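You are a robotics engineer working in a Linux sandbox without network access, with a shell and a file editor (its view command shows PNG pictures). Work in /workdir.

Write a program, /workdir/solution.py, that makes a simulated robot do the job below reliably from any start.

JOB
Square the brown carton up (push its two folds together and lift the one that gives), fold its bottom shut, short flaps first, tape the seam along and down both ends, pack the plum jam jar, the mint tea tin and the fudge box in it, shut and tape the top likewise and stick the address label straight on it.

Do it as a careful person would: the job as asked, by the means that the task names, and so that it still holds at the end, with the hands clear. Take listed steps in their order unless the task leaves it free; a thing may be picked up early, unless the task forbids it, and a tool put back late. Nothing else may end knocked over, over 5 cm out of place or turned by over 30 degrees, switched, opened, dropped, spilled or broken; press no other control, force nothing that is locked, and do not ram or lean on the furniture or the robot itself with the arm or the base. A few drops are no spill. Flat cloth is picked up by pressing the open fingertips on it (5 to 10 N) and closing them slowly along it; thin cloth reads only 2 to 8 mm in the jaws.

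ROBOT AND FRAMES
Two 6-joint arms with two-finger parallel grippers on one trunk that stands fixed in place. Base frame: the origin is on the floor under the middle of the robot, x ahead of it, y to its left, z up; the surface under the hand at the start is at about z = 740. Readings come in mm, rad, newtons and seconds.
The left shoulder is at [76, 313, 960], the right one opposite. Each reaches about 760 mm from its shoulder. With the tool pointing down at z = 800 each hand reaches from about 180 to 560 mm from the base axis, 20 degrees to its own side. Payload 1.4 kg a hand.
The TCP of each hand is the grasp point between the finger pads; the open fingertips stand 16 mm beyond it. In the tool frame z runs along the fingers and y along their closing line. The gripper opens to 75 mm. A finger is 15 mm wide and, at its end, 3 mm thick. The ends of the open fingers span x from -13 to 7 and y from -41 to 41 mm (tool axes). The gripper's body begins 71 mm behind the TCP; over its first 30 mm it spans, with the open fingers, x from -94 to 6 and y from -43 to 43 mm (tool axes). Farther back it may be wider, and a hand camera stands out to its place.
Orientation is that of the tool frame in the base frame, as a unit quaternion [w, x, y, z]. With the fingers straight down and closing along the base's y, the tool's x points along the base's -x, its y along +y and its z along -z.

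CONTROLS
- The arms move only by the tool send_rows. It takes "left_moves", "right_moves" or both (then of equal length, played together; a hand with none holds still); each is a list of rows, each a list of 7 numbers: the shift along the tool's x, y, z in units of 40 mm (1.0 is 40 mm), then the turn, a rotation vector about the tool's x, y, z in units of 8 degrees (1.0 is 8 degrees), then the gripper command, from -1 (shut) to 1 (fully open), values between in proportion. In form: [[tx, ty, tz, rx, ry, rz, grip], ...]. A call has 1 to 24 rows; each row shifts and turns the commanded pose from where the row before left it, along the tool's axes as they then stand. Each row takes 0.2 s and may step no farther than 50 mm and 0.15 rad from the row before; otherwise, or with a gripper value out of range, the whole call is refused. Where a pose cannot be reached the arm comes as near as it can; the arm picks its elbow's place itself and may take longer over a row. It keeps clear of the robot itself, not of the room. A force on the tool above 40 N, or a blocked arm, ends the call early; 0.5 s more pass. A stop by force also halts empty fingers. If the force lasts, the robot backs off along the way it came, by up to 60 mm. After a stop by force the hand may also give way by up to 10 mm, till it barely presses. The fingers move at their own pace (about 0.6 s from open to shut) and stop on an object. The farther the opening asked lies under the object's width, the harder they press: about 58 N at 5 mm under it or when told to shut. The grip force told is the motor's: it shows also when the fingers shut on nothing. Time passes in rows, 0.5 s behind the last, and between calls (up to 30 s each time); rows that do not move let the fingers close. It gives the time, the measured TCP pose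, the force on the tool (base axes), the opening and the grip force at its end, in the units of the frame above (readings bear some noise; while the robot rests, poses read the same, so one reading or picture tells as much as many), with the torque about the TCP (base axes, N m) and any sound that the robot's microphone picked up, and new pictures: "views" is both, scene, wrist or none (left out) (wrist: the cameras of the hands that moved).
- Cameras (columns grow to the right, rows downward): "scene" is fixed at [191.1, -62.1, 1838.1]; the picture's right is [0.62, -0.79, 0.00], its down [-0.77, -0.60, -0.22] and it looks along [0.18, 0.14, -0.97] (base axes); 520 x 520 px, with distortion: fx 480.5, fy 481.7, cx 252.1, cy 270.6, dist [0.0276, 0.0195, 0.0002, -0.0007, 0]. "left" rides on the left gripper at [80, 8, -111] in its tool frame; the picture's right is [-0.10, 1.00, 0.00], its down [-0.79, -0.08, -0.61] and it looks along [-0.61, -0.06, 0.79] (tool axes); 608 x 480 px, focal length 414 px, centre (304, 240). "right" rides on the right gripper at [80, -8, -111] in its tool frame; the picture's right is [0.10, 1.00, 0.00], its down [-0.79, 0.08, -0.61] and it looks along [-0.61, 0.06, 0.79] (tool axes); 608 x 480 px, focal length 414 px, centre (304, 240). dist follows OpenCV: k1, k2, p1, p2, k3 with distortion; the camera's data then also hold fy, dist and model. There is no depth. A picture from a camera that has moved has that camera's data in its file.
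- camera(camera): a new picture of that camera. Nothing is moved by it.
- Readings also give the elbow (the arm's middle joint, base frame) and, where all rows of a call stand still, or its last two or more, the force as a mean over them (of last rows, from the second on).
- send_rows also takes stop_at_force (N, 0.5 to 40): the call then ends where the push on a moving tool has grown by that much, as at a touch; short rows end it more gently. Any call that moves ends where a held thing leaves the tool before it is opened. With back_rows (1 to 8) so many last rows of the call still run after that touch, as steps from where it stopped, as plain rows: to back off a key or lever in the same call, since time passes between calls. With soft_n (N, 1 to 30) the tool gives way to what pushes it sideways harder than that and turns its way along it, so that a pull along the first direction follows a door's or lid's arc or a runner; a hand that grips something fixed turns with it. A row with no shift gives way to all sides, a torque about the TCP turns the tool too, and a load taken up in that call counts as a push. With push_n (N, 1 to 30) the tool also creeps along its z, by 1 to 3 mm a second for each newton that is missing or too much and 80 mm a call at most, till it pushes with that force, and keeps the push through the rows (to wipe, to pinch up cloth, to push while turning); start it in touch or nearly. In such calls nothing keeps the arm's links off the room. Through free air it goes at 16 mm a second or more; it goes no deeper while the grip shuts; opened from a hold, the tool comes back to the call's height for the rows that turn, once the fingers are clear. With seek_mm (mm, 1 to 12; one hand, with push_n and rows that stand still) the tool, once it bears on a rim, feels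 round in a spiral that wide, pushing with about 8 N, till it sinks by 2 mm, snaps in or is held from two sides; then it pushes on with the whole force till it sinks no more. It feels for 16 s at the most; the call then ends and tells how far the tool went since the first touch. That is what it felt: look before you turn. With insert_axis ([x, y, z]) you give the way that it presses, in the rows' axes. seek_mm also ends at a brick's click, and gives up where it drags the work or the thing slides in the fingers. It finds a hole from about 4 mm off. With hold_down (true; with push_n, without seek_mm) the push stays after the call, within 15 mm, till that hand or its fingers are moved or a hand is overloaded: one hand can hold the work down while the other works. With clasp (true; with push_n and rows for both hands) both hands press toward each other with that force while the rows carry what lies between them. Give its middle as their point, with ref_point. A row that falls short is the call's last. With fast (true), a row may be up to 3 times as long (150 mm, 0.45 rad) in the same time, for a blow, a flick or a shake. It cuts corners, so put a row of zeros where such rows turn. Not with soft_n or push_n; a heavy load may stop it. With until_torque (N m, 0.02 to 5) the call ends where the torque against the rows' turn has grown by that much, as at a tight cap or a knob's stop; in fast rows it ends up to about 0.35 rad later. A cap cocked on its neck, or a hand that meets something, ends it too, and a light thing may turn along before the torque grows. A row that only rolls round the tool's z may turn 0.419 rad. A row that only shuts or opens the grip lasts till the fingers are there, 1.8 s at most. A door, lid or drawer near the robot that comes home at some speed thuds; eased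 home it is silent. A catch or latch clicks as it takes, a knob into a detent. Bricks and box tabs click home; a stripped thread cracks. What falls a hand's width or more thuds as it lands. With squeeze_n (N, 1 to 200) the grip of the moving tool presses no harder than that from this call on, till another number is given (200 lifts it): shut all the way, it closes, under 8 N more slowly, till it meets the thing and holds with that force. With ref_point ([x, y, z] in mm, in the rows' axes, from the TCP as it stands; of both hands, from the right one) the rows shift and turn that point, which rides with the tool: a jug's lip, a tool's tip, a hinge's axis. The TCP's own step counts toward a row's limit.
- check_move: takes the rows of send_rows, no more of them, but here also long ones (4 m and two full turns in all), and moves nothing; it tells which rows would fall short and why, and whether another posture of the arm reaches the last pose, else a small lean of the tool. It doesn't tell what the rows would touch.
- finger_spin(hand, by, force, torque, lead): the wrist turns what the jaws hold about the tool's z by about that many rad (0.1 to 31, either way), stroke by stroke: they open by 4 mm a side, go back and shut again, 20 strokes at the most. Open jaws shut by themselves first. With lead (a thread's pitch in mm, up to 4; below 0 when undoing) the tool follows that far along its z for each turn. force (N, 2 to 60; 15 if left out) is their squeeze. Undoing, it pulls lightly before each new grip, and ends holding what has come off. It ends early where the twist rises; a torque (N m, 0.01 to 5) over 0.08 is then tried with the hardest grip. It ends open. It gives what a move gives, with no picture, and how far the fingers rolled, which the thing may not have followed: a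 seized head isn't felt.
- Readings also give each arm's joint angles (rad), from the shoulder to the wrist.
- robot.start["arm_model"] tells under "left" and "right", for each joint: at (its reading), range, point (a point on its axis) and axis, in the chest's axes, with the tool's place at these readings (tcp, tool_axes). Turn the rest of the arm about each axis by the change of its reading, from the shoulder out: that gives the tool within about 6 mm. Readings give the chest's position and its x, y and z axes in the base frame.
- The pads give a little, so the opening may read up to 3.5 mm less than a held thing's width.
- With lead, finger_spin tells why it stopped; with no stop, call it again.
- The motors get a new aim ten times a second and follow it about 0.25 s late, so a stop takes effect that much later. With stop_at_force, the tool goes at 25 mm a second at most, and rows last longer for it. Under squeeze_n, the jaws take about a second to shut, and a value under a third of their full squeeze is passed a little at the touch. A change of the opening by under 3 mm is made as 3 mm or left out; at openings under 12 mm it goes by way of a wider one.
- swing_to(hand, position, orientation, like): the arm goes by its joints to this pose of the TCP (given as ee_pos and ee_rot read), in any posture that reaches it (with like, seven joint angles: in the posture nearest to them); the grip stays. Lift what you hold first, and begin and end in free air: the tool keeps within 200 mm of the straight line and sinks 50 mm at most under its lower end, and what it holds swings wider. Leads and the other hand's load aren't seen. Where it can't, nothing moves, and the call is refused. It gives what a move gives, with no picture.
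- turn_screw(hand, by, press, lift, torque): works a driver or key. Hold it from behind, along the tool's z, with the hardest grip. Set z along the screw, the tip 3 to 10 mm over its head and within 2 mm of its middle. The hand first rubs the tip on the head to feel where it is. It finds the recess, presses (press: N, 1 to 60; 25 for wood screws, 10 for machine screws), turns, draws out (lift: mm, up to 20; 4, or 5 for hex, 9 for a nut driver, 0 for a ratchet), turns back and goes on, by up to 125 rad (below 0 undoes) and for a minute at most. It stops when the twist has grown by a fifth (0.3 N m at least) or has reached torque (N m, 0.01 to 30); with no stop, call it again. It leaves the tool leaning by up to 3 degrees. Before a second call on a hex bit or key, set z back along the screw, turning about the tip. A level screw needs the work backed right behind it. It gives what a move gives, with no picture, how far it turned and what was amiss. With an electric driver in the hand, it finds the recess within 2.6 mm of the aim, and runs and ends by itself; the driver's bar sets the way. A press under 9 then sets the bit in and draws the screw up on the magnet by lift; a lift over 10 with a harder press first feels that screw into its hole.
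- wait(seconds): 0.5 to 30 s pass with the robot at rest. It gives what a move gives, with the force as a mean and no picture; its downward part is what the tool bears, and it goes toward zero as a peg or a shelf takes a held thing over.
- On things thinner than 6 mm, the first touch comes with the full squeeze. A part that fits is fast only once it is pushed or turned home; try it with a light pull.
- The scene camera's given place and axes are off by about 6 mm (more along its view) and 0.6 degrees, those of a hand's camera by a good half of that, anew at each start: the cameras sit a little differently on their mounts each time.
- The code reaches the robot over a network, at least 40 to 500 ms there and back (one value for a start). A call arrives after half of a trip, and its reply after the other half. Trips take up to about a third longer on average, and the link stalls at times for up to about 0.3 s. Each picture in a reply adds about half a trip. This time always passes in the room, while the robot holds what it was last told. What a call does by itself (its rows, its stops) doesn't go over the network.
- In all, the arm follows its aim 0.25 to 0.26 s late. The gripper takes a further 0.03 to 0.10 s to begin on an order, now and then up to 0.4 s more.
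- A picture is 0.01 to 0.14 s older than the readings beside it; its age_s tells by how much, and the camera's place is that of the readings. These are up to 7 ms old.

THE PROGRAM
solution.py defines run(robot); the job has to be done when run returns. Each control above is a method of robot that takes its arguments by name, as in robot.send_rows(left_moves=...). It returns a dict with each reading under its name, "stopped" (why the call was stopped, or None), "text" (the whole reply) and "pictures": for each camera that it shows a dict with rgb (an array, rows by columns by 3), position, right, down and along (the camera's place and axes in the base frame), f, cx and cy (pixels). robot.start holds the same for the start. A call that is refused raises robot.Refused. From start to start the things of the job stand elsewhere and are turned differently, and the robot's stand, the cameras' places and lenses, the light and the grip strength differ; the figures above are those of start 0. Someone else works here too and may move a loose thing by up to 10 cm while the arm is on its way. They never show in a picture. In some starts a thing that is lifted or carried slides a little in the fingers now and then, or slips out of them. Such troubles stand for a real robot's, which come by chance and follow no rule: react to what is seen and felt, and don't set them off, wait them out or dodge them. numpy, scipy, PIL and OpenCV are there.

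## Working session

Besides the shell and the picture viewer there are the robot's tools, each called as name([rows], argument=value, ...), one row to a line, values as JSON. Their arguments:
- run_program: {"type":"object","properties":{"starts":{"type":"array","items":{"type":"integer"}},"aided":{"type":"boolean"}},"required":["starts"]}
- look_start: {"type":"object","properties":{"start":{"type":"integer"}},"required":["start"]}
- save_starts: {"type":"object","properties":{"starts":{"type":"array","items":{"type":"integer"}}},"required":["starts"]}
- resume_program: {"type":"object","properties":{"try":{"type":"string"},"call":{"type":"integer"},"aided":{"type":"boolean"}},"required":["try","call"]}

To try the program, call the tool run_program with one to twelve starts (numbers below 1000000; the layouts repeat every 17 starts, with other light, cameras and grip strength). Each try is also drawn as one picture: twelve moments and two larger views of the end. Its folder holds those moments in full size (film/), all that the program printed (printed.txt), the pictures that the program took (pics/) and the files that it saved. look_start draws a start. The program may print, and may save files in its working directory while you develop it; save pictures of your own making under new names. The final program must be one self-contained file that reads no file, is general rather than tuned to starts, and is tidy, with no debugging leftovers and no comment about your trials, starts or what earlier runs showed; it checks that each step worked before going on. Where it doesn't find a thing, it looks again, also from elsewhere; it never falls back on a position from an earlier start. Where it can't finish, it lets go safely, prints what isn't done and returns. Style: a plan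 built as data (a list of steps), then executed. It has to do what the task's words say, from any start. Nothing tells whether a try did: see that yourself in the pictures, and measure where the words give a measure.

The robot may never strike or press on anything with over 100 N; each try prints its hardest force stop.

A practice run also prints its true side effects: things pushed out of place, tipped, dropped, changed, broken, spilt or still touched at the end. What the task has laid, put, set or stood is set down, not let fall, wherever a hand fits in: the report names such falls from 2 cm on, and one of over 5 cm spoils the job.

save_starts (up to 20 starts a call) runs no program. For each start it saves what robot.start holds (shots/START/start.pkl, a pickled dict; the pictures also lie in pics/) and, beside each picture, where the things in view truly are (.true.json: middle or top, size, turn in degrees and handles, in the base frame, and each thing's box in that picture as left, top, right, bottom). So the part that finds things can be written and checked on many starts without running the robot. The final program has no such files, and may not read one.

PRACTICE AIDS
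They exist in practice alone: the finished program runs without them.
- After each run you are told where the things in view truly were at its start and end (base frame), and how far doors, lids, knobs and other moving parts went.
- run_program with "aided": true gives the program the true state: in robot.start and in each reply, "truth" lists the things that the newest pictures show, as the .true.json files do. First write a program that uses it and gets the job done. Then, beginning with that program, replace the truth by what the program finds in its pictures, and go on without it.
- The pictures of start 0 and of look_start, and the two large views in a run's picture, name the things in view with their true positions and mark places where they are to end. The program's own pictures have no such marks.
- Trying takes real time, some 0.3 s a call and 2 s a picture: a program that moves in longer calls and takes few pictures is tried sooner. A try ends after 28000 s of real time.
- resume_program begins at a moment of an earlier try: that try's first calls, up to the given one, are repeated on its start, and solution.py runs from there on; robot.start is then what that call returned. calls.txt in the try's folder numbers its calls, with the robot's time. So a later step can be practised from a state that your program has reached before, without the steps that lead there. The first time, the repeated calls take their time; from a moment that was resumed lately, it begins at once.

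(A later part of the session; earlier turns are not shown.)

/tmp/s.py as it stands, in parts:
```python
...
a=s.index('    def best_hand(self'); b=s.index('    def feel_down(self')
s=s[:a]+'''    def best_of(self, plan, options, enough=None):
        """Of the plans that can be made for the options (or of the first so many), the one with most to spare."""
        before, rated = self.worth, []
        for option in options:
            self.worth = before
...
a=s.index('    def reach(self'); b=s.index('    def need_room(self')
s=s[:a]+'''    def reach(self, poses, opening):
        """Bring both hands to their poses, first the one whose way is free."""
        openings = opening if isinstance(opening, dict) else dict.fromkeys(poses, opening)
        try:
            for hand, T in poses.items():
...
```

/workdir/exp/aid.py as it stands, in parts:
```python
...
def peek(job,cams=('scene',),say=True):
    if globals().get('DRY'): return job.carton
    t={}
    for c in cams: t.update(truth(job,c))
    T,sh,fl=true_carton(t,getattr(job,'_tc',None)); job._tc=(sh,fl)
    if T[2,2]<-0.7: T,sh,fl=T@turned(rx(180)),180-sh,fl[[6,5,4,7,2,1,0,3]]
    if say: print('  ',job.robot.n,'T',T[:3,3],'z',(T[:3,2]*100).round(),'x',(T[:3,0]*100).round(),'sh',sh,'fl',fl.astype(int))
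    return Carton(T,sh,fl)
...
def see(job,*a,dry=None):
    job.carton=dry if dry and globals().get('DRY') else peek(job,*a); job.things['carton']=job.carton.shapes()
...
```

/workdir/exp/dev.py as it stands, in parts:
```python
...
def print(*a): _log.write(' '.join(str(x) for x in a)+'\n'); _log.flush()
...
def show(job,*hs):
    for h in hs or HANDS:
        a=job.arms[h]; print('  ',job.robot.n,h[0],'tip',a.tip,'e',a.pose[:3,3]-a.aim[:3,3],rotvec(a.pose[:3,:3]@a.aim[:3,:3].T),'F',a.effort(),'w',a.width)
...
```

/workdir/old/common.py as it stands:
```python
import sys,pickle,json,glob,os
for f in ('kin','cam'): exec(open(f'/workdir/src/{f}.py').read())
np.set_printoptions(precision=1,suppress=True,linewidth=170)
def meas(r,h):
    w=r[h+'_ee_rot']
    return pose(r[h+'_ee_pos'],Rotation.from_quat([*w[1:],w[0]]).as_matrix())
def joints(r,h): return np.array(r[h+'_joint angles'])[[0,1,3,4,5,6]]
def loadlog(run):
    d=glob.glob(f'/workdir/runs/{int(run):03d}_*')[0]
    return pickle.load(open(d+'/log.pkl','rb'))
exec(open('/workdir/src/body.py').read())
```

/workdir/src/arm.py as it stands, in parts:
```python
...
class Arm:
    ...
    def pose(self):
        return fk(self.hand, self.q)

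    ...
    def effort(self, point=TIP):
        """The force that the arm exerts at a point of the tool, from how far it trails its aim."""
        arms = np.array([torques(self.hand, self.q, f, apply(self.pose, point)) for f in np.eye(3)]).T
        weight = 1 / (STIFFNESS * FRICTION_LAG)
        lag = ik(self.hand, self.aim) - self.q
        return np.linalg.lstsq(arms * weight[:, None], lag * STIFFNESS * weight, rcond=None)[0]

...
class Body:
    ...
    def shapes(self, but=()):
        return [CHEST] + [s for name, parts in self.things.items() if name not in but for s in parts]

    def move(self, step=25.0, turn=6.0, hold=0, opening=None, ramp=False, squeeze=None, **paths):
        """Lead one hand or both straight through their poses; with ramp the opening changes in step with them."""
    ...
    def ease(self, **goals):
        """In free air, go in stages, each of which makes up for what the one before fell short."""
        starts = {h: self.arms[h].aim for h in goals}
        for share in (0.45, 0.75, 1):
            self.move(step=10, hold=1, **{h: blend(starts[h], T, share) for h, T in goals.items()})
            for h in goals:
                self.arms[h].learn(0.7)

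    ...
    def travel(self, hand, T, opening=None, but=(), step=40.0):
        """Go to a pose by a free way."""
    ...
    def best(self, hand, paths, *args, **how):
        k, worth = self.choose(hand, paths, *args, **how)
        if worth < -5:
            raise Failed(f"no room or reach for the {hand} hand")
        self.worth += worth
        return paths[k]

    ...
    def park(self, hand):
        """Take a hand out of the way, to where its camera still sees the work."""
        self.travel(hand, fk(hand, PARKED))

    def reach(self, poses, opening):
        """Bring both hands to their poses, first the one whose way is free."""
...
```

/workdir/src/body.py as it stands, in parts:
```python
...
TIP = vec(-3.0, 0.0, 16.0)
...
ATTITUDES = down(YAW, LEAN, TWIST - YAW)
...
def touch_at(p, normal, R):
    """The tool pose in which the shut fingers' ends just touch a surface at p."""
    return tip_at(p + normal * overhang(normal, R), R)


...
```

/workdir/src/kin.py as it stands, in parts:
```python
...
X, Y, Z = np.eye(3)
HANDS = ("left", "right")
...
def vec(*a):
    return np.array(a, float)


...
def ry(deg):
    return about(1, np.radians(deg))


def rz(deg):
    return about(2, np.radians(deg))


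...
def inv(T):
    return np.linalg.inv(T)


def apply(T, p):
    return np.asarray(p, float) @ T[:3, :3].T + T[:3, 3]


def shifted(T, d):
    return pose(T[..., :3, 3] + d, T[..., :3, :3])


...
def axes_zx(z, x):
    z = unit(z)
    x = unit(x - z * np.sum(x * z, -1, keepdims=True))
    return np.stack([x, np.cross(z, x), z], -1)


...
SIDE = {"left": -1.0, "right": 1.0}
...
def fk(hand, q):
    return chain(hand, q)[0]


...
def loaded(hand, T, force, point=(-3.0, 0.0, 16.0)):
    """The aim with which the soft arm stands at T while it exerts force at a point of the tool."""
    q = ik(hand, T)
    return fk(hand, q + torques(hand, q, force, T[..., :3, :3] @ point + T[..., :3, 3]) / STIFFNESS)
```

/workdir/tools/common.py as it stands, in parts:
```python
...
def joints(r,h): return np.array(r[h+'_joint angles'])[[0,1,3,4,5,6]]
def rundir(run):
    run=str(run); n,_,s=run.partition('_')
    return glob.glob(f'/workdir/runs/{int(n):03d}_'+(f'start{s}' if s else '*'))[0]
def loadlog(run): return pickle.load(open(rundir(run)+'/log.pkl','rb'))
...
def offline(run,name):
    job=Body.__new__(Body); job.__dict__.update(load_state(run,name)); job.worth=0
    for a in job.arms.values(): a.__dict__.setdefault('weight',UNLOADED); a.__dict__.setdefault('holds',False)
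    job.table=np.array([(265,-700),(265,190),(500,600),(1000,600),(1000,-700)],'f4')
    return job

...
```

resume_program(try="060_start10", call=319, aided=true)

```text
start 10: the program ran to its end; ended at 631 s after 15 calls; force stops 0; side effects: pk carton is still touched; pk carton back is still touched; picture: runs/064_start10/film.png
truly, at the start (base frame, mm): brown carton middle [449.0, 54.0, 742.0], turned -93.0 degrees; plum jam jar middle [568.0, 406.0, 778.0], turned -66.0 degrees; brown carton inside top [404.0, 57.0, 818.0], turned -93.0 degrees; mint tea tin middle [611.0, 310.0, 779.0], turned -66.0 degrees; fudge box middle [513.0, 320.0, 764.0], turned -64.0 degrees; address label middle [485.0, -311.0, 815.0], turned -96.0 degrees; brown carton back bottom flap middle [352.0, -91.0, 751.0], turned to 0.0 degrees (shut 90.0, open 0.0); brown carton back wall middle [441.0, -95.0, 751.0], turned to 178.0 degrees (shut 90.0, open 0.0); brown carton front bottom flap middle [360.0, 59.0, 742.0], turned to 0.0 degrees (shut 90.0, open 0.0); brown carton left bottom flap middle [366.0, 94.0, 748.0], turned to 0.0 degrees (shut 90.0, open 0.0); brown carton left wall middle [451.0, 89.0, 748.0], turned to 2.0 degrees (shut 90.0, open 0.0); brown carton back top flap middle [530.0, -100.0, 751.0], turned to 0.0 degrees (shut 90.0, open 0.0); brown carton front top flap middle [538.0, 50.0, 742.0], turned to 0.0 degrees (shut 90.0, open 0.0); brown carton left top flap middle [536.0, 85.0, 748.0], turned to 0.0 degrees (shut 90.0, open 0.0); label feeder middle [511.0, -314.0, 777.0], turned -96.0 degrees
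truly, at the end (base frame, mm): brown carton middle [411.0, -63.0, 866.0], turned -18.0 degrees; plum jam jar middle [568.0, 406.0, 778.0], turned -66.0 degrees; brown carton inside top [435.0, 10.0, 911.0], turned -18.0 degrees; mint tea tin middle [611.0, 310.0, 779.0], turned -66.0 degrees; fudge box middle [513.0, 320.0, 764.0], turned -64.0 degrees; address label middle [485.0, -311.0, 815.0], turned -96.0 degrees; brown carton back wall middle [459.0, 83.0, 866.0], turned to 90.2 degrees (shut 90.0, open 0.0); brown carton back bottom flap middle [447.0, 47.0, 917.0], turned to 90.3 degrees (shut 90.0, open 0.0); brown carton front top flap middle [411.0, -62.0, 778.0], turned to 0.7 degrees (shut 90.0, open 0.0); brown carton front bottom flap middle [423.0, -26.0, 917.0], turned to 90.3 degrees (shut 90.0, open 0.0); brown carton left bottom flap middle [365.0, 33.0, 913.0], turned to 90.0 degrees (shut 90.0, open 0.0); brown carton right bottom flap middle [505.0, -12.0, 913.0], turned to 90.0 degrees (shut 90.0, open 0.0); brown carton right wall middle [541.0, -24.0, 866.0], turned to 89.8 degrees (shut 90.0, open 0.0); brown carton left wall middle [328.0, 45.0, 866.0], turned to 89.8 degrees (shut 90.0, open 0.0); brown carton right top flap middle [541.0, -24.0, 782.0], turned to -0.0 degrees (shut 90.0, open 0.0); brown carton left top flap middle [329.0, 45.0, 782.0], turned to 1.3 degrees (shut 90.0, open 0.0)
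truly, parts that move: brown carton back bottom flap turns from 90 (shut) to 0 (open) degrees: 0 at the start, 0 to 90.3 on the way, 90.3 at the end; brown carton back wall turns from 90 (shut) to 0 (open) degrees: 178 at the start, 90.2 to 178 on the way, 90.2 at the end; brown carton front bottom flap turns from 90 (shut) to 0 (open) degrees: 0 at the start, 0 to 90.3 on the way, 90.3 at the end; brown carton left bottom flap turns from 90 (shut) to 0 (open) degrees: 0 at the start, 0 to 90 on the way, 90 at the end; brown carton left wall turns from 90 (shut) to 0 (open) degrees: 2 at the start, 2 to 89.8 on the way, 89.8 at the end; brown carton back top flap turns from 90 (shut) to 0 (open) degrees: 0 at the start, 0 to 0 on the way, 0 at the end; brown carton front top flap turns from 90 (shut) to 0 (open) degrees: 0 at the start, 0 to 0.7 on the way, 0.7 at the end; brown carton left top flap turns from 90 (shut) to 0 (open) degrees: 0 at the start, 0 to 1.3 on the way, 1.3 at the end
```

```bash
cd /workdir && cat $(tools/last)/out.txt
```

```text
== mark near call 324 t 622.5 real 46
   326 T [434.4  10.7 866. ] z [ -0.   0. 100.] x [ 95. -31.   0.] sh 89.8 fl [90 90 90 90  0  0  0  1]
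   326 l tip [459.2  87.6 853.2] e [ 8.7 13.4 -0.8] [ 0.7 -0.4  2.2] F [-1.8 -5.4 -0.2] w 0.0
   326 r tip [409.8 -64.  855.6] e [ -6.5 -10.   -6.9] [-1.7  3.1 -1.3] F [ 2.1  5.8 -0.1] w 49.8
   328 T [434.4  10.  866. ] z [  0.   0. 100.] x [ 95. -31.   0.] sh 89.8 fl [90 90 90 90  0  0  0  1]
   328 l tip [490.6  76.1 858.8] e [12.4 14.   4.6] [ 0.4 -1.2  2.3] F [-2.9 -4.4 -0.6] w 0.0
   328 r tip [438.4 -73.8 855.9] e [ -5.  -11.5  -6.8] [-2.1  2.7 -1.6] F [1.8 5.7 0. ] w 49.8
   330 T [434.5   8.9 866. ] z [  0.   0. 100.] x [ 95. -31.  -0.] sh 89.8 fl [90 90 90 90  0  0  0  1]
   330 l tip [459.5  85.9 855.2] e [ 8.8 11.7  1.2] [ 0.7 -1.3  2.1] F [-3.7 -3.6 -0.3] w 0.0
   330 r tip [410.2 -65.2 852.2] e [ -6.2 -11.2 -10.4] [-1.7  3.9 -1.5] F [ 2.3  6.6 -0.4] w 49.8
   332 T [434.7   9.8 866. ] z [  0.   0. 100.] x [ 95. -31.   0.] sh 89.8 fl [90 90 90 90  0  0  0  1]
   332 l tip [459.   86.7 878.3] e [ 7.7 12.7 -2.2] [ 1.3 -0.1  2.1] F [-0.8 -5.6  0.5] w 0.0
   332 r tip [409.9 -64.2 878.3] e [ -5.9 -11.   -9.3] [-2.1  3.5 -1.6] F [2.1 6.2 0.1] w 49.8
   334 T [434.7  10.3 866. ] z [  0.   0. 100.] x [ 95. -31.  -0.] sh 89.8 fl [90 90 90 90  0  0  0  1]
   334 l tip [460.1  86.6 859.1] e [ 9.4 12.5  5. ] [ 0.5 -1.8  2.1] F [-3.1 -4.4 -0.5] w 0.0
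   334 r tip [410.9 -64.5 855.7] e [ -5.5 -10.5  -6.9] [-1.7  2.9 -1.4] F [ 1.8  6.  -0.3] w 49.8
```

```bash
cd /workdir && cat > exp/u3.py <<'E'
RESUME=('60','gundown')
def main(job):
    job.park('left')
    for name,h,p,n in [('front wall','right',(0,-78.5,-10),-Y),('front flap','right',(0,-78.5,-70),-Y),('back wall','left',(0,78.5,-10),Y),('back flap','left',(0,78.5,-70),Y),('near wall','right',(-113.5,-40,-10),-X)]:
        c0=peek(job,say=False); job.things['carton']=c0.shapes(); a=job.arms[h]
        P=apply(c0.T,p); N=c0.T[:3,:3]@n; t=np.cross(Z,N)
        R=ATTITUDES[-ATTITUDES[:,:,2]@N>0.3]
        path=job.best(h,touch_at(np.array([P+25*N,P+3*N,P]),N,R[:,None]),0,(1+R[:,:,2]@N),touching=('carton',))
        job.travel(h,path[0],0); job.ease(**{h:path[1]})
        job.move(step=4,hold=1,**{h:shifted(path[2],-5*N)}); c1=peek(job,say=False); t1=a.tip
        job.move(step=4,hold=1,**{h:shifted(path[2],-21*N+10*t)}); c2=peek(job,say=False)
        print(name,'tip moved',(a.tip-t1)@N,(a.tip-t1)@t,'slid',apply(inv(c2.T),a.tip)-apply(inv(c1.T),t1))
        job.move(step=12,**{h:shifted(path[0],10*N)}); job.things['carton']=c2.shapes()
        if 'flap' in name: job.park(h)
E
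tools/b exp/u3.py
```

```text
resume 060_start10 call 303
```

resume_program(try="060_start10", call=303, aided=true)

```text
start 10: the program ran to its end; ended at 651 s after 54 calls; force stops 0; side effects: none; picture: runs/065_start10/film.png
truly, at the start (base frame, mm): brown carton middle [449.0, 54.0, 742.0], turned -93.0 degrees; plum jam jar middle [568.0, 406.0, 778.0], turned -66.0 degrees; brown carton inside top [404.0, 57.0, 818.0], turned -93.0 degrees; mint tea tin middle [611.0, 310.0, 779.0], turned -66.0 degrees; fudge box middle [513.0, 320.0, 764.0], turned -64.0 degrees; address label middle [485.0, -311.0, 815.0], turned -96.0 degrees; brown carton back bottom flap middle [352.0, -91.0, 751.0], turned to 0.0 degrees (shut 90.0, open 0.0); brown carton back wall middle [441.0, -95.0, 751.0], turned to 178.0 degrees (shut 90.0, open 0.0); brown carton front bottom flap middle [360.0, 59.0, 742.0], turned to 0.0 degrees (shut 90.0, open 0.0); brown carton left bottom flap middle [366.0, 94.0, 748.0], turned to 0.0 degrees (shut 90.0, open 0.0); brown carton left wall middle [451.0, 89.0, 748.0], turned to 2.0 degrees (shut 90.0, open 0.0); brown carton back top flap middle [530.0, -100.0, 751.0], turned to 0.0 degrees (shut 90.0, open 0.0); brown carton front top flap middle [538.0, 50.0, 742.0], turned to 0.0 degrees (shut 90.0, open 0.0); brown carton left top flap middle [536.0, 85.0, 748.0], turned to 0.0 degrees (shut 90.0, open 0.0); label feeder middle [511.0, -314.0, 777.0], turned -96.0 degrees
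truly, at the end (base frame, mm): brown carton middle [442.0, -58.0, 866.0], turned -12.0 degrees; plum jam jar middle [568.0, 406.0, 778.0], turned -66.0 degrees; brown carton inside top [457.0, 17.0, 911.0], turned -12.0 degrees; mint tea tin middle [611.0, 310.0, 779.0], turned -66.0 degrees; fudge box middle [513.0, 320.0, 764.0], turned -64.0 degrees; address label middle [485.0, -311.0, 815.0], turned -96.0 degrees; brown carton left wall middle [348.0, 40.0, 866.0], turned to 89.8 degrees (shut 90.0, open 0.0); brown carton left top flap middle [349.0, 40.0, 782.0], turned to 1.3 degrees (shut 90.0, open 0.0); brown carton left bottom flap middle [385.0, 32.0, 913.0], turned to 90.0 degrees (shut 90.0, open 0.0); brown carton front bottom flap middle [450.0, -21.0, 917.0], turned to 90.3 degrees (shut 90.0, open 0.0); brown carton back bottom flap middle [466.0, 55.0, 917.0], turned to 90.3 degrees (shut 90.0, open 0.0); brown carton front top flap middle [442.0, -58.0, 778.0], turned to 0.6 degrees (shut 90.0, open 0.0); brown carton back wall middle [473.0, 92.0, 866.0], turned to 90.2 degrees (shut 90.0, open 0.0); brown carton right bottom flap middle [530.0, 2.0, 913.0], turned to 90.0 degrees (shut 90.0, open 0.0); brown carton right wall middle [567.0, -5.0, 866.0], turned to 89.8 degrees (shut 90.0, open 0.0); gift tray middle [554.0, 339.0, 746.0], turned -66.0 degrees
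truly, parts that move: brown carton back bottom flap turns from 90 (shut) to 0 (open) degrees: 0 at the start, 0 to 90.3 on the way, 90.3 at the end; brown carton back wall turns from 90 (shut) to 0 (open) degrees: 178 at the start, 90.2 to 178 on the way, 90.2 at the end; brown carton front bottom flap turns from 90 (shut) to 0 (open) degrees: 0 at the start, 0 to 90.3 on the way, 90.3 at the end; brown carton left bottom flap turns from 90 (shut) to 0 (open) degrees: 0 at the start, 0 to 90 on the way, 90 at the end; brown carton left wall turns from 90 (shut) to 0 (open) degrees: 2 at the start, 2 to 89.8 on the way, 89.8 at the end; brown carton back top flap turns from 90 (shut) to 0 (open) degrees: 0 at the start, 0 to 0 on the way, 0 at the end; brown carton front top flap turns from 90 (shut) to 0 (open) degrees: 0 at the start, 0 to 0.6 on the way, 0.6 at the end; brown carton left top flap turns from 90 (shut) to 0 (open) degrees: 0 at the start, 0 to 1.3 on the way, 1.3 at the end
```

```bash
cd /workdir && cat $(tools/last)/out.txt
```

```text
front wall tip moved -15.944342364478775 9.910034757991331 slid [2.6 0.4 1.1]
front flap tip moved -15.024165634465465 9.711524306220232 slid [9.4 0.5 0.3]
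back wall tip moved -17.229249784738926 10.5327528847337 slid [-8.9 -0.3  1. ]
back flap tip moved -16.822461046375174 10.290697126628524 slid [-10.2  -0.1   0.1]
near wall tip moved -14.916163080252941 9.500898575852654 slid [-0.2 -2.6 -1. ]
```

```bash
cd /workdir && python3 - <<'E'
import sys; sys.path.insert(0,'/workdir/tools')
from common import *
job=offline(60,'gundown'); c=job.carton
L=loadlog(65)
tr=[l for l in open(rundir(65)+'/trace.txt') if 'main' in l]
by={e['n']:e for e in L}
for l in tr:
    w=l.split(); n=int(w[0]); h={'l':'left','r':'right'}[w[3]]
    T=fk(h,joints(by[n]['r'],h)+job.arms[h].offset)
    print(w[0],w[1],h,(c.T[:3,:3].T@T[:3,:3]*100).round()[:2].tolist(),apply(T,TIP))
E
ls start0; python3 -c "
import pickle; s=pickle.load(open('/workdir/shots/10/start.pkl','rb')); print([k for k in s])"
```

```text
308 main:1794 right [[-26.0, -96.0, -7.0], [-19.0, -2.0, 98.0]] [408.4 -61.2 852.6]
309 main:1794 right [[-25.0, -97.0, -7.0], [-19.0, -3.0, 98.0]] [410.5 -53.5 855.4]
310 main:1794 right [[-24.0, -97.0, -7.0], [-19.0, -2.0, 98.0]] [412.  -48.8 855.7]
311 main:1795 right [[-24.0, -97.0, -7.0], [-18.0, -2.0, 98.0]] [415.  -42.4 856.3]
313 main:1796 right [[-24.0, -97.0, -7.0], [-18.0, -3.0, 98.0]] [429.6 -30.6 857.3]
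315 main:1798 right [[-25.0, -97.0, -7.0], [-19.0, -3.0, 98.0]] [400.4 -78.9 854.3]
318 main:1794 right [[72.0, -69.0, -7.0], [-19.0, -29.0, 94.0]] [422.5 -47.  795.8]
319 main:1794 right [[72.0, -69.0, -7.0], [-19.0, -29.0, 94.0]] [423.2 -42.1 794.3]
320 main:1794 right [[73.0, -68.0, -7.0], [-19.0, -29.0, 94.0]] [426.8 -35.1 796.6]
321 main:1795 right [[72.0, -69.0, -6.0], [-19.0, -29.0, 94.0]] [427.7 -28.6 794.5]
323 main:1796 right [[72.0, -69.0, -6.0], [-19.0, -29.0, 94.0]] [441.2 -16.9 794.6]
325 main:1798 right [[73.0, -68.0, -7.0], [-19.0, -29.0, 94.0]] [415.5 -67.7 797.4]
329 main:1794 left [[-80.0, 51.0, 31.0], [-5.0, 46.0, -89.0]] [478.7 152.1 847.9]
330 main:1794 left [[-79.0, 53.0, 31.0], [-4.0, 45.0, -89.0]] [479.2 145.3 856.9]
331 main:1794 left [[-80.0, 52.0, 31.0], [-5.0, 45.0, -89.0]] [476.6 139.5 855.2]
332 main:1795 left [[-79.0, 53.0, 31.0], [-4.0, 45.0, -89.0]] [475.3 131.3 856. ]
334 main:1796 left [[-79.0, 53.0, 31.0], [-5.0, 45.0, -89.0]] [460.5 117.7 857.1]
336 main:1798 left [[-79.0, 53.0, 31.0], [-4.0, 46.0, -89.0]] [486.4 168.5 862. ]
339 main:1794 left [[-80.0, 51.0, 30.0], [-5.0, 45.0, -89.0]] [470.6 130.8 794.6]
340 main:1794 left [[-80.0, 52.0, 30.0], [-4.0, 45.0, -89.0]] [469.7 124.5 793.7]
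341 main:1794 left [[-80.0, 52.0, 31.0], [-4.0, 46.0, -89.0]] [470.5 119.4 795.7]
342 main:1795 left [[-79.0, 53.0, 31.0], [-4.0, 46.0, -89.0]] [468.5 113.8 795.2]
344 main:1796 left [[-79.0, 53.0, 31.0], [-4.0, 46.0, -89.0]] [454.2 100.3 795.3]
346 main:1798 left [[-79.0, 53.0, 31.0], [-4.0, 46.0, -89.0]] [480.3 150.6 799.1]
350 main:1794 right [[12.0, -63.0, 77.0], [-99.0, -13.0, 5.0]] [304.9  16.6 855.5]
351 main:1794 right [[12.0, -63.0, 77.0], [-99.0, -13.0, 5.0]] [312.   16.2 855.9]
352 main:1794 right [[13.0, -63.0, 77.0], [-99.0, -13.0, 7.0]] [318.8  19.2 856.7]
353 main:1795 right [[13.0, -63.0, 77.0], [-99.0, -13.0, 5.0]] [325.3  12.8 855.3]
355 main:1796 right [[13.0, -63.0, 76.0], [-99.0, -13.0, 5.0]] [337.2  -0.3 854.4]
357 main:1798 right [[12.0, -64.0, 76.0], [-99.0, -13.0, 5.0]] [286.7  23.8 857.1]
pics
['stopped', 'text', 'time_s', 'left_ee_pos', 'left_ee_rot', 'left_contact_force', 'left_moment', 'left_grip_width', 'left_grip_force', 'left_joint angles', 'left_elbow', 'right_ee_pos', 'right_ee_rot', 'right_contact_force', 'right_moment', 'right_grip_width', 'right_grip_force', 'right_joint angles', 'right_elbow', 'chest position', 'chest axes', 'pictures', 'arm_model']
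```

```bash
cd /workdir && cat > exp/u3.py <<'E'
RESUME=('60','gundown')
def main(job):
    job.park('left'); sgn=1; h='right'; a=job.arms[h]
    for nx,ny,op in [(50,0,0),(20,30,0),(-5,45,0),(-20,42,0),(30,0,0),(30,0,40)]:
        c0=peek(job,say=False); job.things['carton']=c0.shapes(); p=apply(c0.T,(0,-35,54))
        n=vec(nx,ny,-np.sqrt(1e4-nx*nx-ny*ny))/100
        R=rz(np.arange(0,360,10.))@axes_zx(n,X).T
        try: T,=job.best(h,touch_at(p,Z,R)[:,None],op,touching=('carton',))
        except Failed: print('# none',nx,ny); continue
        job.travel(h,shifted(T,25*Z),op)
        job.move(step=8,hold=1,right=[T,loaded(h,T,-4*Z)]); t0=a.tip
        d=sgn*c0.T[:3,0]; sgn=-sgn
        job.move(step=7,hold=1,right=loaded(h,shifted(T,40*d),-4*Z))
        c1=peek(job,say=False); print((Z@a.pose[:3,:3]*100).round(),op,'tip %.0f box %.0f F %.1f %.1f'%((a.tip-t0)@d,(apply(c1.T,(0,-35,54))-p)@d,a.effort()@d,a.effort()[2]))
        job.move(step=12,right=[pose(a.pose[:3,3],T[:3,:3]),shifted(pose(a.pose[:3,3],T[:3,:3]),25*Z)])
E
tools/b exp/u3.py
```

```text
resume 060_start10 call 303
```

resume_program(try="060_start10", call=303, aided=true)

```text
start 10: the program ran to its end; ended at 643 s after 38 calls; force stops 0; side effects: none; picture: runs/066_start10/film.png
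truly, at the start (base frame, mm): brown carton middle [449.0, 54.0, 742.0], turned -93.0 degrees; plum jam jar middle [568.0, 406.0, 778.0], turned -66.0 degrees; brown carton inside top [404.0, 57.0, 818.0], turned -93.0 degrees; mint tea tin middle [611.0, 310.0, 779.0], turned -66.0 degrees; fudge box middle [513.0, 320.0, 764.0], turned -64.0 degrees; address label middle [485.0, -311.0, 815.0], turned -96.0 degrees; brown carton back bottom flap middle [352.0, -91.0, 751.0], turned to 0.0 degrees (shut 90.0, open 0.0); brown carton back wall middle [441.0, -95.0, 751.0], turned to 178.0 degrees (shut 90.0, open 0.0); brown carton front bottom flap middle [360.0, 59.0, 742.0], turned to 0.0 degrees (shut 90.0, open 0.0); brown carton left bottom flap middle [366.0, 94.0, 748.0], turned to 0.0 degrees (shut 90.0, open 0.0); brown carton left wall middle [451.0, 89.0, 748.0], turned to 2.0 degrees (shut 90.0, open 0.0); brown carton back top flap middle [530.0, -100.0, 751.0], turned to 0.0 degrees (shut 90.0, open 0.0); brown carton front top flap middle [538.0, 50.0, 742.0], turned to 0.0 degrees (shut 90.0, open 0.0); brown carton left top flap middle [536.0, 85.0, 748.0], turned to 0.0 degrees (shut 90.0, open 0.0); label feeder middle [511.0, -314.0, 777.0], turned -96.0 degrees
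truly, at the end (base frame, mm): brown carton middle [412.0, -45.0, 866.0], turned -21.0 degrees; plum jam jar middle [568.0, 406.0, 778.0], turned -66.0 degrees; brown carton inside top [439.0, 27.0, 911.0], turned -21.0 degrees; mint tea tin middle [611.0, 310.0, 779.0], turned -66.0 degrees; fudge box middle [513.0, 320.0, 764.0], turned -64.0 degrees; address label middle [485.0, -311.0, 815.0], turned -96.0 degrees; brown carton front bottom flap middle [426.0, -9.0, 917.0], turned to 90.3 degrees (shut 90.0, open 0.0); brown carton back bottom flap middle [453.0, 63.0, 917.0], turned to 90.3 degrees (shut 90.0, open 0.0); brown carton left bottom flap middle [371.0, 54.0, 913.0], turned to 90.0 degrees (shut 90.0, open 0.0); brown carton right bottom flap middle [508.0, 1.0, 913.0], turned to 90.0 degrees (shut 90.0, open 0.0); brown carton back wall middle [467.0, 99.0, 866.0], turned to 90.2 degrees (shut 90.0, open 0.0); brown carton left wall middle [335.0, 67.0, 866.0], turned to 89.8 degrees (shut 90.0, open 0.0); brown carton right wall middle [544.0, -13.0, 866.0], turned to 89.8 degrees (shut 90.0, open 0.0); brown carton left top flap middle [336.0, 67.0, 782.0], turned to 1.3 degrees (shut 90.0, open 0.0); label feeder middle [511.0, -314.0, 777.0], turned -96.0 degrees; gift tray middle [554.0, 339.0, 746.0], turned -66.0 degrees
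truly, parts that move: brown carton back bottom flap turns from 90 (shut) to 0 (open) degrees: 0 at the start, 0 to 90.3 on the way, 90.3 at the end; brown carton back wall turns from 90 (shut) to 0 (open) degrees: 178 at the start, 90.2 to 178 on the way, 90.2 at the end; brown carton front bottom flap turns from 90 (shut) to 0 (open) degrees: 0 at the start, 0 to 90.3 on the way, 90.3 at the end; brown carton left bottom flap turns from 90 (shut) to 0 (open) degrees: 0 at the start, 0 to 90 on the way, 90 at the end; brown carton left wall turns from 90 (shut) to 0 (open) degrees: 2 at the start, 2 to 89.8 on the way, 89.8 at the end; brown carton back top flap turns from 90 (shut) to 0 (open) degrees: 0 at the start, 0 to 0 on the way, 0 at the end; brown carton front top flap turns from 90 (shut) to 0 (open) degrees: 0 at the start, 0 to 0 on the way, 0 at the end; brown carton left top flap turns from 90 (shut) to 0 (open) degrees: 0 at the start, 0 to 1.3 on the way, 1.3 at the end
```

```bash
cd /workdir && cat $(tools/last)/out.txt
```

```text
[ 51.  -3. -86.] 0 tip 32 box 30 F 1.4 -3.1
[ 17.  32. -93.] 0 tip 29 box 27 F 1.5 -3.3
[ -2.  43. -90.] 0 tip 29 box 26 F 1.9 -5.1
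[-21.  44. -87.] 0 tip 32 box 29 F 1.3 -3.7
[ 31.  -2. -95.] 0 tip 31 box 30 F 1.2 -4.0
[ 31.  -1. -95.] 40 tip 32 box 30 F 1.8 -2.7
```

```bash
cd /workdir && grep main $(tools/last)/trace.txt | cut -c1-90 | head -12; cat > exp/u2.py <<'E'
RESUME=('60','gundown')
def main(job):
    for level,tests in ((-64,'a'),(-14,'b')):
        see(job,dry=job.carton); c=job.carton; paths={}; n={}
        for h in HANDS:
            N=-SIDE[h]*c.T[:3,1]; n[h]=-N; P=apply(c.T,(0,-SIDE[h]*78.5,level))
            R=(ATTITUDES[:,None]@ry(np.array([-5,0,5.]))).reshape(-1,3,3); R=R[-R[:,:,2]@N>0.7]
            paths[h]=job.best(h,touch_at(np.array([P+25*N,P+3*N,P]),N,R[:,None]),0,8*(1+R[:,:,2]@N),touching=('carton',),but=('arm',)); print('#',h,(N@paths[h][0,:3,:3]*100).round())
        job.reach({h:P[0] for h,P in paths.items()},0); job.ease(**{h:P[1] for h,P in paths.items()})
        def go(d,w=0,F=7): job.move(step=10,hold=1,**{h:loaded(h,shifted(paths[h][2],d),F*n[h]+w*Z) for h in HANDS}); peek(job)
        go(0*Z); show(job); go(18*Z,0.75); show(job); go(0*Z)
        job.move(step=10,**{h:P[::-2] for h,P in paths.items()})
E
tools/b exp/u2.py
```

```text
307 main:1796 t591 r [427.4 3.5 927.7] F[-0.2 -0.9 -3.1] w0
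308 main:1798 t593 r [457.4 -8.2 927.7] F[ 1.1 -1.1 -3. ] w0
310 main:1800 t595 r [456.6 -3.5 954.2] F[ 0.1 -1.1 -0.2] w0
313 main:1796 t599 r [452.2 -6.2 923.9] F[-0.2 -0.6 -2.7] w0
314 main:1798 t601 r [424.6 2.3 925.7] F[-1.5 0.4 -3.1] w0
316 main:1800 t603 r [424.2 2.4 952.3] F[-0.1 0.1 0.1] w0
319 main:1796 t607 r [424.1 -0.2 921.6] F[ 0. 0.2 -3.9] w0
320 main:1798 t609 r [451.9 -8.2 922.1] F[ 1.8 -0.3 -5. ] w0
322 main:1800 t611 r [450.8 -7.1 945.9] F[ 0.3 -0.5 -0.3] w0
325 main:1796 t615 r [450.6 -4.1 923. ] F[ 0.1 0. -4.2] w0
326 main:1798 t617 r [420.9 6.3 923.8] F[-1.3 0.3 -3.6] w0
328 main:1800 t619 r [420.4 6.4 947.4] F[-0.3 -0.2 0.5] w0
resume 060_start10 call 303
# left [-12.  42. -90.]
# right [ 24. -10. -96.]
# left [-34.  19. -92.]
# right [  6. -18. -98.]
```

resume_program(try="060_start10", call=303, aided=true)

```text
start 10: the program ran to its end; ended at 619 s after 27 calls; force stops 0; side effects: none; picture: runs/067_start10/film.png
truly, at the start (base frame, mm): brown carton middle [449.0, 54.0, 742.0], turned -93.0 degrees; plum jam jar middle [568.0, 406.0, 778.0], turned -66.0 degrees; brown carton inside top [404.0, 57.0, 818.0], turned -93.0 degrees; mint tea tin middle [611.0, 310.0, 779.0], turned -66.0 degrees; fudge box middle [513.0, 320.0, 764.0], turned -64.0 degrees; address label middle [485.0, -311.0, 815.0], turned -96.0 degrees; brown carton back bottom flap middle [352.0, -91.0, 751.0], turned to 0.0 degrees (shut 90.0, open 0.0); brown carton back wall middle [441.0, -95.0, 751.0], turned to 178.0 degrees (shut 90.0, open 0.0); brown carton front bottom flap middle [360.0, 59.0, 742.0], turned to 0.0 degrees (shut 90.0, open 0.0); brown carton left bottom flap middle [366.0, 94.0, 748.0], turned to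 0.0 degrees (shut 90.0, open 0.0); brown carton left wall middle [451.0, 89.0, 748.0], turned to 2.0 degrees (shut 90.0, open 0.0); brown carton back top flap middle [530.0, -100.0, 751.0], turned to 0.0 degrees (shut 90.0, open 0.0); brown carton front top flap middle [538.0, 50.0, 742.0], turned to 0.0 degrees (shut 90.0, open 0.0); brown carton left top flap middle [536.0, 85.0, 748.0], turned to 0.0 degrees (shut 90.0, open 0.0); label feeder middle [511.0, -314.0, 777.0], turned -96.0 degrees
truly, at the end (base frame, mm): brown carton middle [419.0, -48.0, 866.0], turned -11.0 degrees; plum jam jar middle [568.0, 406.0, 778.0], turned -66.0 degrees; brown carton inside top [434.0, 27.0, 911.0], turned -11.0 degrees; mint tea tin middle [611.0, 310.0, 779.0], turned -66.0 degrees; fudge box middle [513.0, 320.0, 764.0], turned -64.0 degrees; address label middle [485.0, -311.0, 815.0], turned -96.0 degrees; brown carton back wall middle [449.0, 103.0, 866.0], turned to 90.2 degrees (shut 90.0, open 0.0); brown carton front top flap middle [419.0, -47.0, 778.0], turned to 1.3 degrees (shut 90.0, open 0.0); brown carton back bottom flap middle [442.0, 65.0, 917.0], turned to 90.3 degrees (shut 90.0, open 0.0); brown carton front bottom flap middle [426.0, -11.0, 917.0], turned to 90.3 degrees (shut 90.0, open 0.0); brown carton right bottom flap middle [506.0, 13.0, 913.0], turned to 90.0 degrees (shut 90.0, open 0.0); brown carton left bottom flap middle [362.0, 41.0, 913.0], turned to 90.0 degrees (shut 90.0, open 0.0); brown carton right wall middle [544.0, 6.0, 866.0], turned to 89.8 degrees (shut 90.0, open 0.0); brown carton left wall middle [324.0, 49.0, 866.0], turned to 89.8 degrees (shut 90.0, open 0.0); brown carton left top flap middle [325.0, 49.0,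 782.0], turned to 1.3 degrees (shut 90.0, open 0.0); brown carton right top flap middle [544.0, 5.0, 782.0], turned to -0.0 degrees (shut 90.0, open 0.0)
truly, parts that move: brown carton back bottom flap turns from 90 (shut) to 0 (open) degrees: 0 at the start, 0 to 90.3 on the way, 90.3 at the end; brown carton back wall turns from 90 (shut) to 0 (open) degrees: 178 at the start, 90.2 to 178 on the way, 90.2 at the end; brown carton front bottom flap turns from 90 (shut) to 0 (open) degrees: 0 at the start, 0 to 90.3 on the way, 90.3 at the end; brown carton left bottom flap turns from 90 (shut) to 0 (open) degrees: 0 at the start, 0 to 90 on the way, 90 at the end; brown carton left wall turns from 90 (shut) to 0 (open) degrees: 2 at the start, 2 to 89.8 on the way, 89.8 at the end; brown carton back top flap turns from 90 (shut) to 0 (open) degrees: 0 at the start, 0 to 0 on the way, 0 at the end; brown carton front top flap turns from 90 (shut) to 0 (open) degrees: 0 at the start, 0 to 1.3 on the way, 1.3 at the end; brown carton left top flap turns from 90 (shut) to 0 (open) degrees: 0 at the start, 0 to 1.3 on the way, 1.3 at the end
```

```bash
cd /workdir && cat $(tools/last)/out.txt
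```

```text
   304 T [440.5  28.6 865.6] z [  0.   0. 100.] x [ 94. -33.   0.] sh 89.8 fl [90 90 90 90  0  0  1  1]
# left [-12.  42. -90.]
# right [ 24. -10. -96.]
   312 T [436.9  28.1 865.8] z [  0.   0. 100.] x [ 97. -22.  -0.] sh 89.8 fl [90 90 90 90  0  0  1  1]
   312 l tip [460.9 100.6 805.6] e [ 8.3 15.8 -3.4] [ 2.2 -1.3  1.4] F [-0.4 -6.1 -0.4] w 0.0
   312 r tip [421.2 -46.6 805. ] e [-0.3 -7.6 -4.8] [-0.7  1.9 -1.4] F [0.9 4.7 0.4] w 0.0
   314 T [434.5  31.4 875.1] z [  1.   6. 100.] x [ 97. -22.   0.] sh 89.8 fl [90 90 90 90  0  0  1  1]
   314 l tip [461.1 100.5 820.9] e [  7.8  16.6 -10.3] [ 2.8 -1.2  1.4] F [-0.5 -5.9  0.4] w 0.0
   314 r tip [417.2 -47.1 818.6] e [ -4.4  -8.7 -11.9] [-1.   3.  -1.4] F [0.9 4.7 0.6] w 0.0
   316 T [437.6  28.5 865.8] z [  0.  -0. 100.] x [ 97. -23.  -0.] sh 89.8 fl [90 90 90 90  0  0  1  1]
   318 T [436.8  28.7 865.7] z [  0.  -0. 100.] x [ 97. -23.  -0.] sh 89.8 fl [90 90 90 90  0  0  1  1]
# left [-25.  23. -94.]
# right [ 18.  -1. -98.]
   325 T [435.6  27.4 865.8] z [  0.   0. 100.] x [ 98. -22.  -0.] sh 89.8 fl [90 90 90 90  0  0  1  1]
   325 l tip [453.9 103.9 852.7] e [ 7.7 12.8 -3.8] [ 1.2 -1.6  1.6] F [-2.3 -4.7  0.2] w 0.0
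   325 r tip [416.7 -47.4 854.5] e [ -0.4 -10.3  -8.6] [-1.   2.2 -1.8] F [ 1.8  6.4 -0.3] w 0.0
   327 T [434.5  28.1 878.4] z [  1.   7. 100.] x [ 98. -20.   0.] sh 89.8 fl [90 90 90 90  0  0  1  1]
   327 l tip [456.6 103.7 873.1] e [ 9.7 13.1 -5.8] [ 1.8 -1.5  1.4] F [-1.2 -5.3  0.5] w 0.0
   327 r tip [418.2 -47.3 874.3] e [ -0.  -10.9 -10.9] [-1.1  2.9 -1.9] F [ 2.1  6.9 -0. ] w 0.0
   329 T [433.8  27.2 865.7] z [  0.  -0. 100.] x [ 98. -19.  -0.] sh 89.8 fl [90 90 90 90  0  0  1  1]
```

```bash
cd /workdir && cat > exp/u3.py <<'E'
RESUME=('60','gundown')
def main(job):
    job.park('left'); h='right'; a=job.arms[h]; sgn=1
    for nx,ny,op in [(20,0,0),(20,0,40),(45,0,0),(-35,0,0),(0,-30,0),(0,30,0),(-55,0,0)]:
        c0=peek(job,say=False); job.things['carton']=c0.shapes()
        P=apply(c0.T,(0,-78.5,0)); N=-c0.T[:3,1]; t=sgn*np.cross(Z,N); sgn=-sgn
        n=vec(nx,ny,-np.sqrt(1e4-nx*nx-ny*ny))/100
        R=axes_zx(N,Z)@rz(np.arange(0,360,10.))@axes_zx(n,X).T
        try: path=job.best(h,touch_at(np.array([P+25*N,P+3*N,P]),N,R[:,None]),op,touching=('carton',))
        except Failed: print('# none',nx,ny); continue
        job.travel(h,path[0],op)
        job.move(step=6,hold=1,**{h:shifted(path[2],-4*N)}); c1=peek(job,say=False); t1=a.tip
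        job.move(step=4,hold=1,**{h:shifted(path[2],-12*N+6*t)}); c2=peek(job,say=False)
        print((N@a.pose[:3,:3]*100).round(),op,'tip moved %.0f %.0f'%((a.tip-t1)@N,(a.tip-t1)@t),'slid',apply(inv(c2.T),a.tip)-apply(inv(c1.T),t1),'at',apply(inv(c2.T),a.tip))
        job.move(step=12,**{h:shifted(path[0],10*N)})
    job.park('right'); h='left'; a=job.arms[h]
    for nx,ny,op in [(-5,45,0),(-30,0,0)]:
        c0=peek(job,say=False); job.things['carton']=c0.shapes(); p=apply(c0.T,(0,35,54))
        n=vec(nx,ny,-np.sqrt(1e4-nx*nx-ny*ny))/100
        R=rz(np.arange(0,360,10.))@axes_zx(n,X).T
        T,=job.best(h,touch_at(p,Z,R)[:,None],op,touching=('carton',))
        job.travel(h,shifted(T,25*Z),op)
        job.move(step=8,hold=1,left=[T,loaded(h,T,-4*Z)]); t0=a.tip
        d=sgn*c0.T[:3,0]; sgn=-sgn
        job.move(step=7,hold=1,left=loaded(h,shifted(T,40*d),-4*Z))
        c1=peek(job,say=False); print('left top',(Z@a.pose[:3,:3]*100).round(),op,'tip %.0f box %.0f F %.1f %.1f'%((a.tip-t0)@d,(apply(c1.T,(0,35,54))-p)@d,a.effort()@d,a.effort()[2]))
        job.move(step=12,left=[pose(a.pose[:3,3],T[:3,:3]),shifted(pose(a.pose[:3,3],T[:3,:3]),25*Z)])
E
tools/b exp/u3.py
```

```text
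resume 060_start10 call 303
# none -35 0
# none -55 0
```

resume_program(try="060_start10", call=303, aided=true)

```text
start 10: the program ran to its end; ended at 654 s after 53 calls; force stops 0; side effects: none; picture: runs/068_start10/film.png
truly, at the start (base frame, mm): brown carton middle [449.0, 54.0, 742.0], turned -93.0 degrees; plum jam jar middle [568.0, 406.0, 778.0], turned -66.0 degrees; brown carton inside top [404.0, 57.0, 818.0], turned -93.0 degrees; mint tea tin middle [611.0, 310.0, 779.0], turned -66.0 degrees; fudge box middle [513.0, 320.0, 764.0], turned -64.0 degrees; address label middle [485.0, -311.0, 815.0], turned -96.0 degrees; brown carton back bottom flap middle [352.0, -91.0, 751.0], turned to 0.0 degrees (shut 90.0, open 0.0); brown carton back wall middle [441.0, -95.0, 751.0], turned to 178.0 degrees (shut 90.0, open 0.0); brown carton front bottom flap middle [360.0, 59.0, 742.0], turned to 0.0 degrees (shut 90.0, open 0.0); brown carton left bottom flap middle [366.0, 94.0, 748.0], turned to 0.0 degrees (shut 90.0, open 0.0); brown carton left wall middle [451.0, 89.0, 748.0], turned to 2.0 degrees (shut 90.0, open 0.0); brown carton back top flap middle [530.0, -100.0, 751.0], turned to 0.0 degrees (shut 90.0, open 0.0); brown carton front top flap middle [538.0, 50.0, 742.0], turned to 0.0 degrees (shut 90.0, open 0.0); brown carton left top flap middle [536.0, 85.0, 748.0], turned to 0.0 degrees (shut 90.0, open 0.0); label feeder middle [511.0, -314.0, 777.0], turned -96.0 degrees
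truly, at the end (base frame, mm): brown carton middle [429.0, 6.0, 866.0], turned -17.0 degrees; plum jam jar middle [568.0, 406.0, 778.0], turned -66.0 degrees; brown carton inside top [451.0, 80.0, 911.0], turned -17.0 degrees; mint tea tin middle [611.0, 310.0, 779.0], turned -66.0 degrees; fudge box middle [513.0, 320.0, 764.0], turned -64.0 degrees; address label middle [485.0, -311.0, 815.0], turned -96.0 degrees; brown carton back bottom flap middle [463.0, 117.0, 917.0], turned to 90.3 degrees (shut 90.0, open 0.0); brown carton left bottom flap middle [381.0, 101.0, 913.0], turned to 90.0 degrees (shut 90.0, open 0.0); brown carton front bottom flap middle [440.0, 43.0, 917.0], turned to 90.3 degrees (shut 90.0, open 0.0); brown carton back wall middle [474.0, 153.0, 866.0], turned to 90.2 degrees (shut 90.0, open 0.0); brown carton right bottom flap middle [522.0, 58.0, 913.0], turned to 90.0 degrees (shut 90.0, open 0.0); brown carton left wall middle [345.0, 112.0, 866.0], turned to 89.8 degrees (shut 90.0, open 0.0); brown carton right wall middle [559.0, 47.0, 866.0], turned to 89.8 degrees (shut 90.0, open 0.0); brown carton left top flap middle [345.0, 112.0, 782.0], turned to 1.3 degrees (shut 90.0, open 0.0); brown carton front top flap middle [429.0, 6.0, 778.0], turned to 0.4 degrees (shut 90.0, open 0.0); brown carton right top flap middle [559.0, 47.0, 782.0], turned to -0.0 degrees (shut 90.0, open 0.0)
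truly, parts that move: brown carton back bottom flap turns from 90 (shut) to 0 (open) degrees: 0 at the start, 0 to 90.3 on the way, 90.3 at the end; brown carton back wall turns from 90 (shut) to 0 (open) degrees: 178 at the start, 90.2 to 178 on the way, 90.2 at the end; brown carton front bottom flap turns from 90 (shut) to 0 (open) degrees: 0 at the start, 0 to 90.3 on the way, 90.3 at the end; brown carton left bottom flap turns from 90 (shut) to 0 (open) degrees: 0 at the start, 0 to 90 on the way, 90 at the end; brown carton left wall turns from 90 (shut) to 0 (open) degrees: 2 at the start, 2 to 89.8 on the way, 89.8 at the end; brown carton back top flap turns from 90 (shut) to 0 (open) degrees: 0 at the start, 0 to 0 on the way, 0 at the end; brown carton front top flap turns from 90 (shut) to 0 (open) degrees: 0 at the start, 0 to 0.4 on the way, 0.4 at the end; brown carton left top flap turns from 90 (shut) to 0 (open) degrees: 0 at the start, 0 to 1.3 on the way, 1.3 at the end
```

```bash
cd /workdir && cat $(tools/last)/out.txt
```

```text
[ 20.  -0. -98.] 0 tip moved -8 4 slid [1.3 0.3 1.3] at [  1.3 -77.9   0.2]
[ 20.  -0. -98.] 40 tip moved -8 6 slid [-3.2 -0.1 -1. ] at [ -3.3 -78.1  -1.4]
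[ 46.  -0. -89.] 0 tip moved -8 5 slid [ 4.5  0.5 -1. ] at [  4.5 -78.8  -1.4]
# none -35 0
[  1. -30. -95.] 0 tip moved -8 4 slid [ 1.5 -0.6 -0.2] at [  1.8 -78.4   1.7]
[ -0.  30. -96.] 0 tip moved -8 5 slid [-2.4  0.1 -0.8] at [ -1.3 -77.3   1.2]
# none -55 0
left top [ -4.  46. -89.] 0 tip 34 box 33 F 2.2 -1.7
left top [-26.  -3. -96.] 0 tip 27 box 26 F 1.6 -5.0
```

```bash
cd /workdir && cat > exp/u2.py <<'E'
RESUME=('60','gundown')
def main(job):
    level=-12
    for test in [((-42,0,0),(18,0,0)),((-60,0,0),(14,0,50)),((-42,0,50),(30,0,0)),((45,0,0),(0,-22,0))]:
        see(job,dry=job.carton); c=job.carton; paths={}; n={}; ops={}
        try:
          for h,(nx,ny,op) in zip(HANDS,test):
            N=-SIDE[h]*c.T[:3,1]; n[h]=-N; P=apply(c.T,(0,-SIDE[h]*78.5,level)); ops[h]=op
            R=axes_zx(N,Z)@rz(np.arange(0,360,5.))@axes_zx(vec(nx,ny,-np.sqrt(1e4-nx*nx-ny*ny))/100,X).T
            paths[h]=job.best(h,touch_at(np.array([P+25*N,P+3*N,P]),N,R[:,None]),op,touching=('carton',),but=('arm',))
        except Failed: print('# none',test,h); continue
        job.reach({h:P[0] for h,P in paths.items()},ops); job.move(step=8,hold=1,**{h:P[1] for h,P in paths.items()})
        def go(d,w=0,F=7): job.move(step=10,hold=1,**{h:loaded(h,shifted(paths[h][2],d),F*n[h]+w*Z) for h in HANDS})
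        def where():
            c=peek(job,say=False); return np.array([apply(inv(c.T),job.arms[h].tip) for h in HANDS]),c.T[2,3]
        go(0*Z); a,z0=where(); go(20*Z,0.75); b,z1=where(); go(0*Z)
        print(test,[(-n[h]@job.arms[h].pose[:3,:3]*100).round() for h in HANDS],'rose %.0f'%(z1-z0),'slid',(b-a)[:,2])
        job.move(step=10,**{h:P[::-2] for h,P in paths.items()})
E
tools/b exp/u2.py
```

```text
resume 060_start10 call 303
```

resume_program(try="060_start10", call=303, aided=true)

```text
start 10: the program ran to its end; ended at 649 s after 43 calls; force stops 0; side effects: none; picture: runs/069_start10/film.png
truly, at the start (base frame, mm): brown carton middle [449.0, 54.0, 742.0], turned -93.0 degrees; plum jam jar middle [568.0, 406.0, 778.0], turned -66.0 degrees; brown carton inside top [404.0, 57.0, 818.0], turned -93.0 degrees; mint tea tin middle [611.0, 310.0, 779.0], turned -66.0 degrees; fudge box middle [513.0, 320.0, 764.0], turned -64.0 degrees; address label middle [485.0, -311.0, 815.0], turned -96.0 degrees; brown carton back bottom flap middle [352.0, -91.0, 751.0], turned to 0.0 degrees (shut 90.0, open 0.0); brown carton back wall middle [441.0, -95.0, 751.0], turned to 178.0 degrees (shut 90.0, open 0.0); brown carton front bottom flap middle [360.0, 59.0, 742.0], turned to 0.0 degrees (shut 90.0, open 0.0); brown carton left bottom flap middle [366.0, 94.0, 748.0], turned to 0.0 degrees (shut 90.0, open 0.0); brown carton left wall middle [451.0, 89.0, 748.0], turned to 2.0 degrees (shut 90.0, open 0.0); brown carton back top flap middle [530.0, -100.0, 751.0], turned to 0.0 degrees (shut 90.0, open 0.0); brown carton front top flap middle [538.0, 50.0, 742.0], turned to 0.0 degrees (shut 90.0, open 0.0); brown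 carton left top flap middle [536.0, 85.0, 748.0], turned to 0.0 degrees (shut 90.0, open 0.0); label feeder middle [511.0, -314.0, 777.0], turned -96.0 degrees
truly, at the end (base frame, mm): brown carton middle [418.0, -49.0, 866.0], turned -16.0 degrees; plum jam jar middle [568.0, 406.0, 778.0], turned -66.0 degrees; brown carton inside top [440.0, 25.0, 911.0], turned -16.0 degrees; mint tea tin middle [611.0, 310.0, 779.0], turned -66.0 degrees; fudge box middle [513.0, 320.0, 764.0], turned -64.0 degrees; address label middle [485.0, -311.0, 815.0], turned -96.0 degrees; brown carton back wall middle [462.0, 98.0, 866.0], turned to 90.2 degrees (shut 90.0, open 0.0); brown carton front top flap middle [418.0, -49.0, 778.0], turned to 0.5 degrees (shut 90.0, open 0.0); brown carton front bottom flap middle [429.0, -12.0, 917.0], turned to 90.3 degrees (shut 90.0, open 0.0); brown carton back bottom flap middle [451.0, 62.0, 917.0], turned to 90.3 degrees (shut 90.0, open 0.0); brown carton left bottom flap middle [369.0, 46.0, 913.0], turned to 90.0 degrees (shut 90.0, open 0.0); brown carton right bottom flap middle [511.0, 4.0, 913.0], turned to 89.9 degrees (shut 90.0, open 0.0); brown carton left wall middle [333.0, 56.0, 866.0], turned to 89.8 degrees (shut 90.0, open 0.0); brown carton left top flap middle [334.0, 56.0, 782.0], turned to 1.3 degrees (shut 90.0, open 0.0); gift tray middle [554.0, 339.0, 746.0], turned -66.0 degrees; label feeder middle [511.0, -314.0, 777.0], turned -96.0 degrees
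truly, parts that move: brown carton back bottom flap turns from 90 (shut) to 0 (open) degrees: 0 at the start, 0 to 90.3 on the way, 90.3 at the end; brown carton back wall turns from 90 (shut) to 0 (open) degrees: 178 at the start, 90.2 to 178 on the way, 90.2 at the end; brown carton front bottom flap turns from 90 (shut) to 0 (open) degrees: 0 at the start, 0 to 90.3 on the way, 90.3 at the end; brown carton left bottom flap turns from 90 (shut) to 0 (open) degrees: 0 at the start, 0 to 90 on the way, 90 at the end; brown carton left wall turns from 90 (shut) to 0 (open) degrees: 2 at the start, 2 to 89.8 on the way, 89.8 at the end; brown carton back top flap turns from 90 (shut) to 0 (open) degrees: 0 at the start, 0 to 0 on the way, 0 at the end; brown carton front top flap turns from 90 (shut) to 0 (open) degrees: 0 at the start, 0 to 0.5 on the way, 0.5 at the end; brown carton left top flap turns from 90 (shut) to 0 (open) degrees: 0 at the start, 0 to 1.3 on the way, 1.3 at the end
```

```bash
cd /workdir && cat $(tools/last)/out.txt | grep -v " T "
```

```text
((-42, 0, 0), (18, 0, 0)) [array([-41.,  -0., -91.]), array([ 18.,  -1., -98.])] rose 13 slid [12.4  0.5]
((-60, 0, 0), (14, 0, 50)) [array([-59.,   0., -81.]), array([ 14.,   0., -99.])] rose 13 slid [12.8  0.7]
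((-42, 0, 50), (30, 0, 0)) [array([-41.,  -0., -91.]), array([ 30.,   0., -95.])] rose 14 slid [11.3  1.4]
((45, 0, 0), (0, -22, 0)) [array([ 43.,   1., -90.]), array([ -0., -22., -98.])] rose 18 slid [1.  0.4]
```

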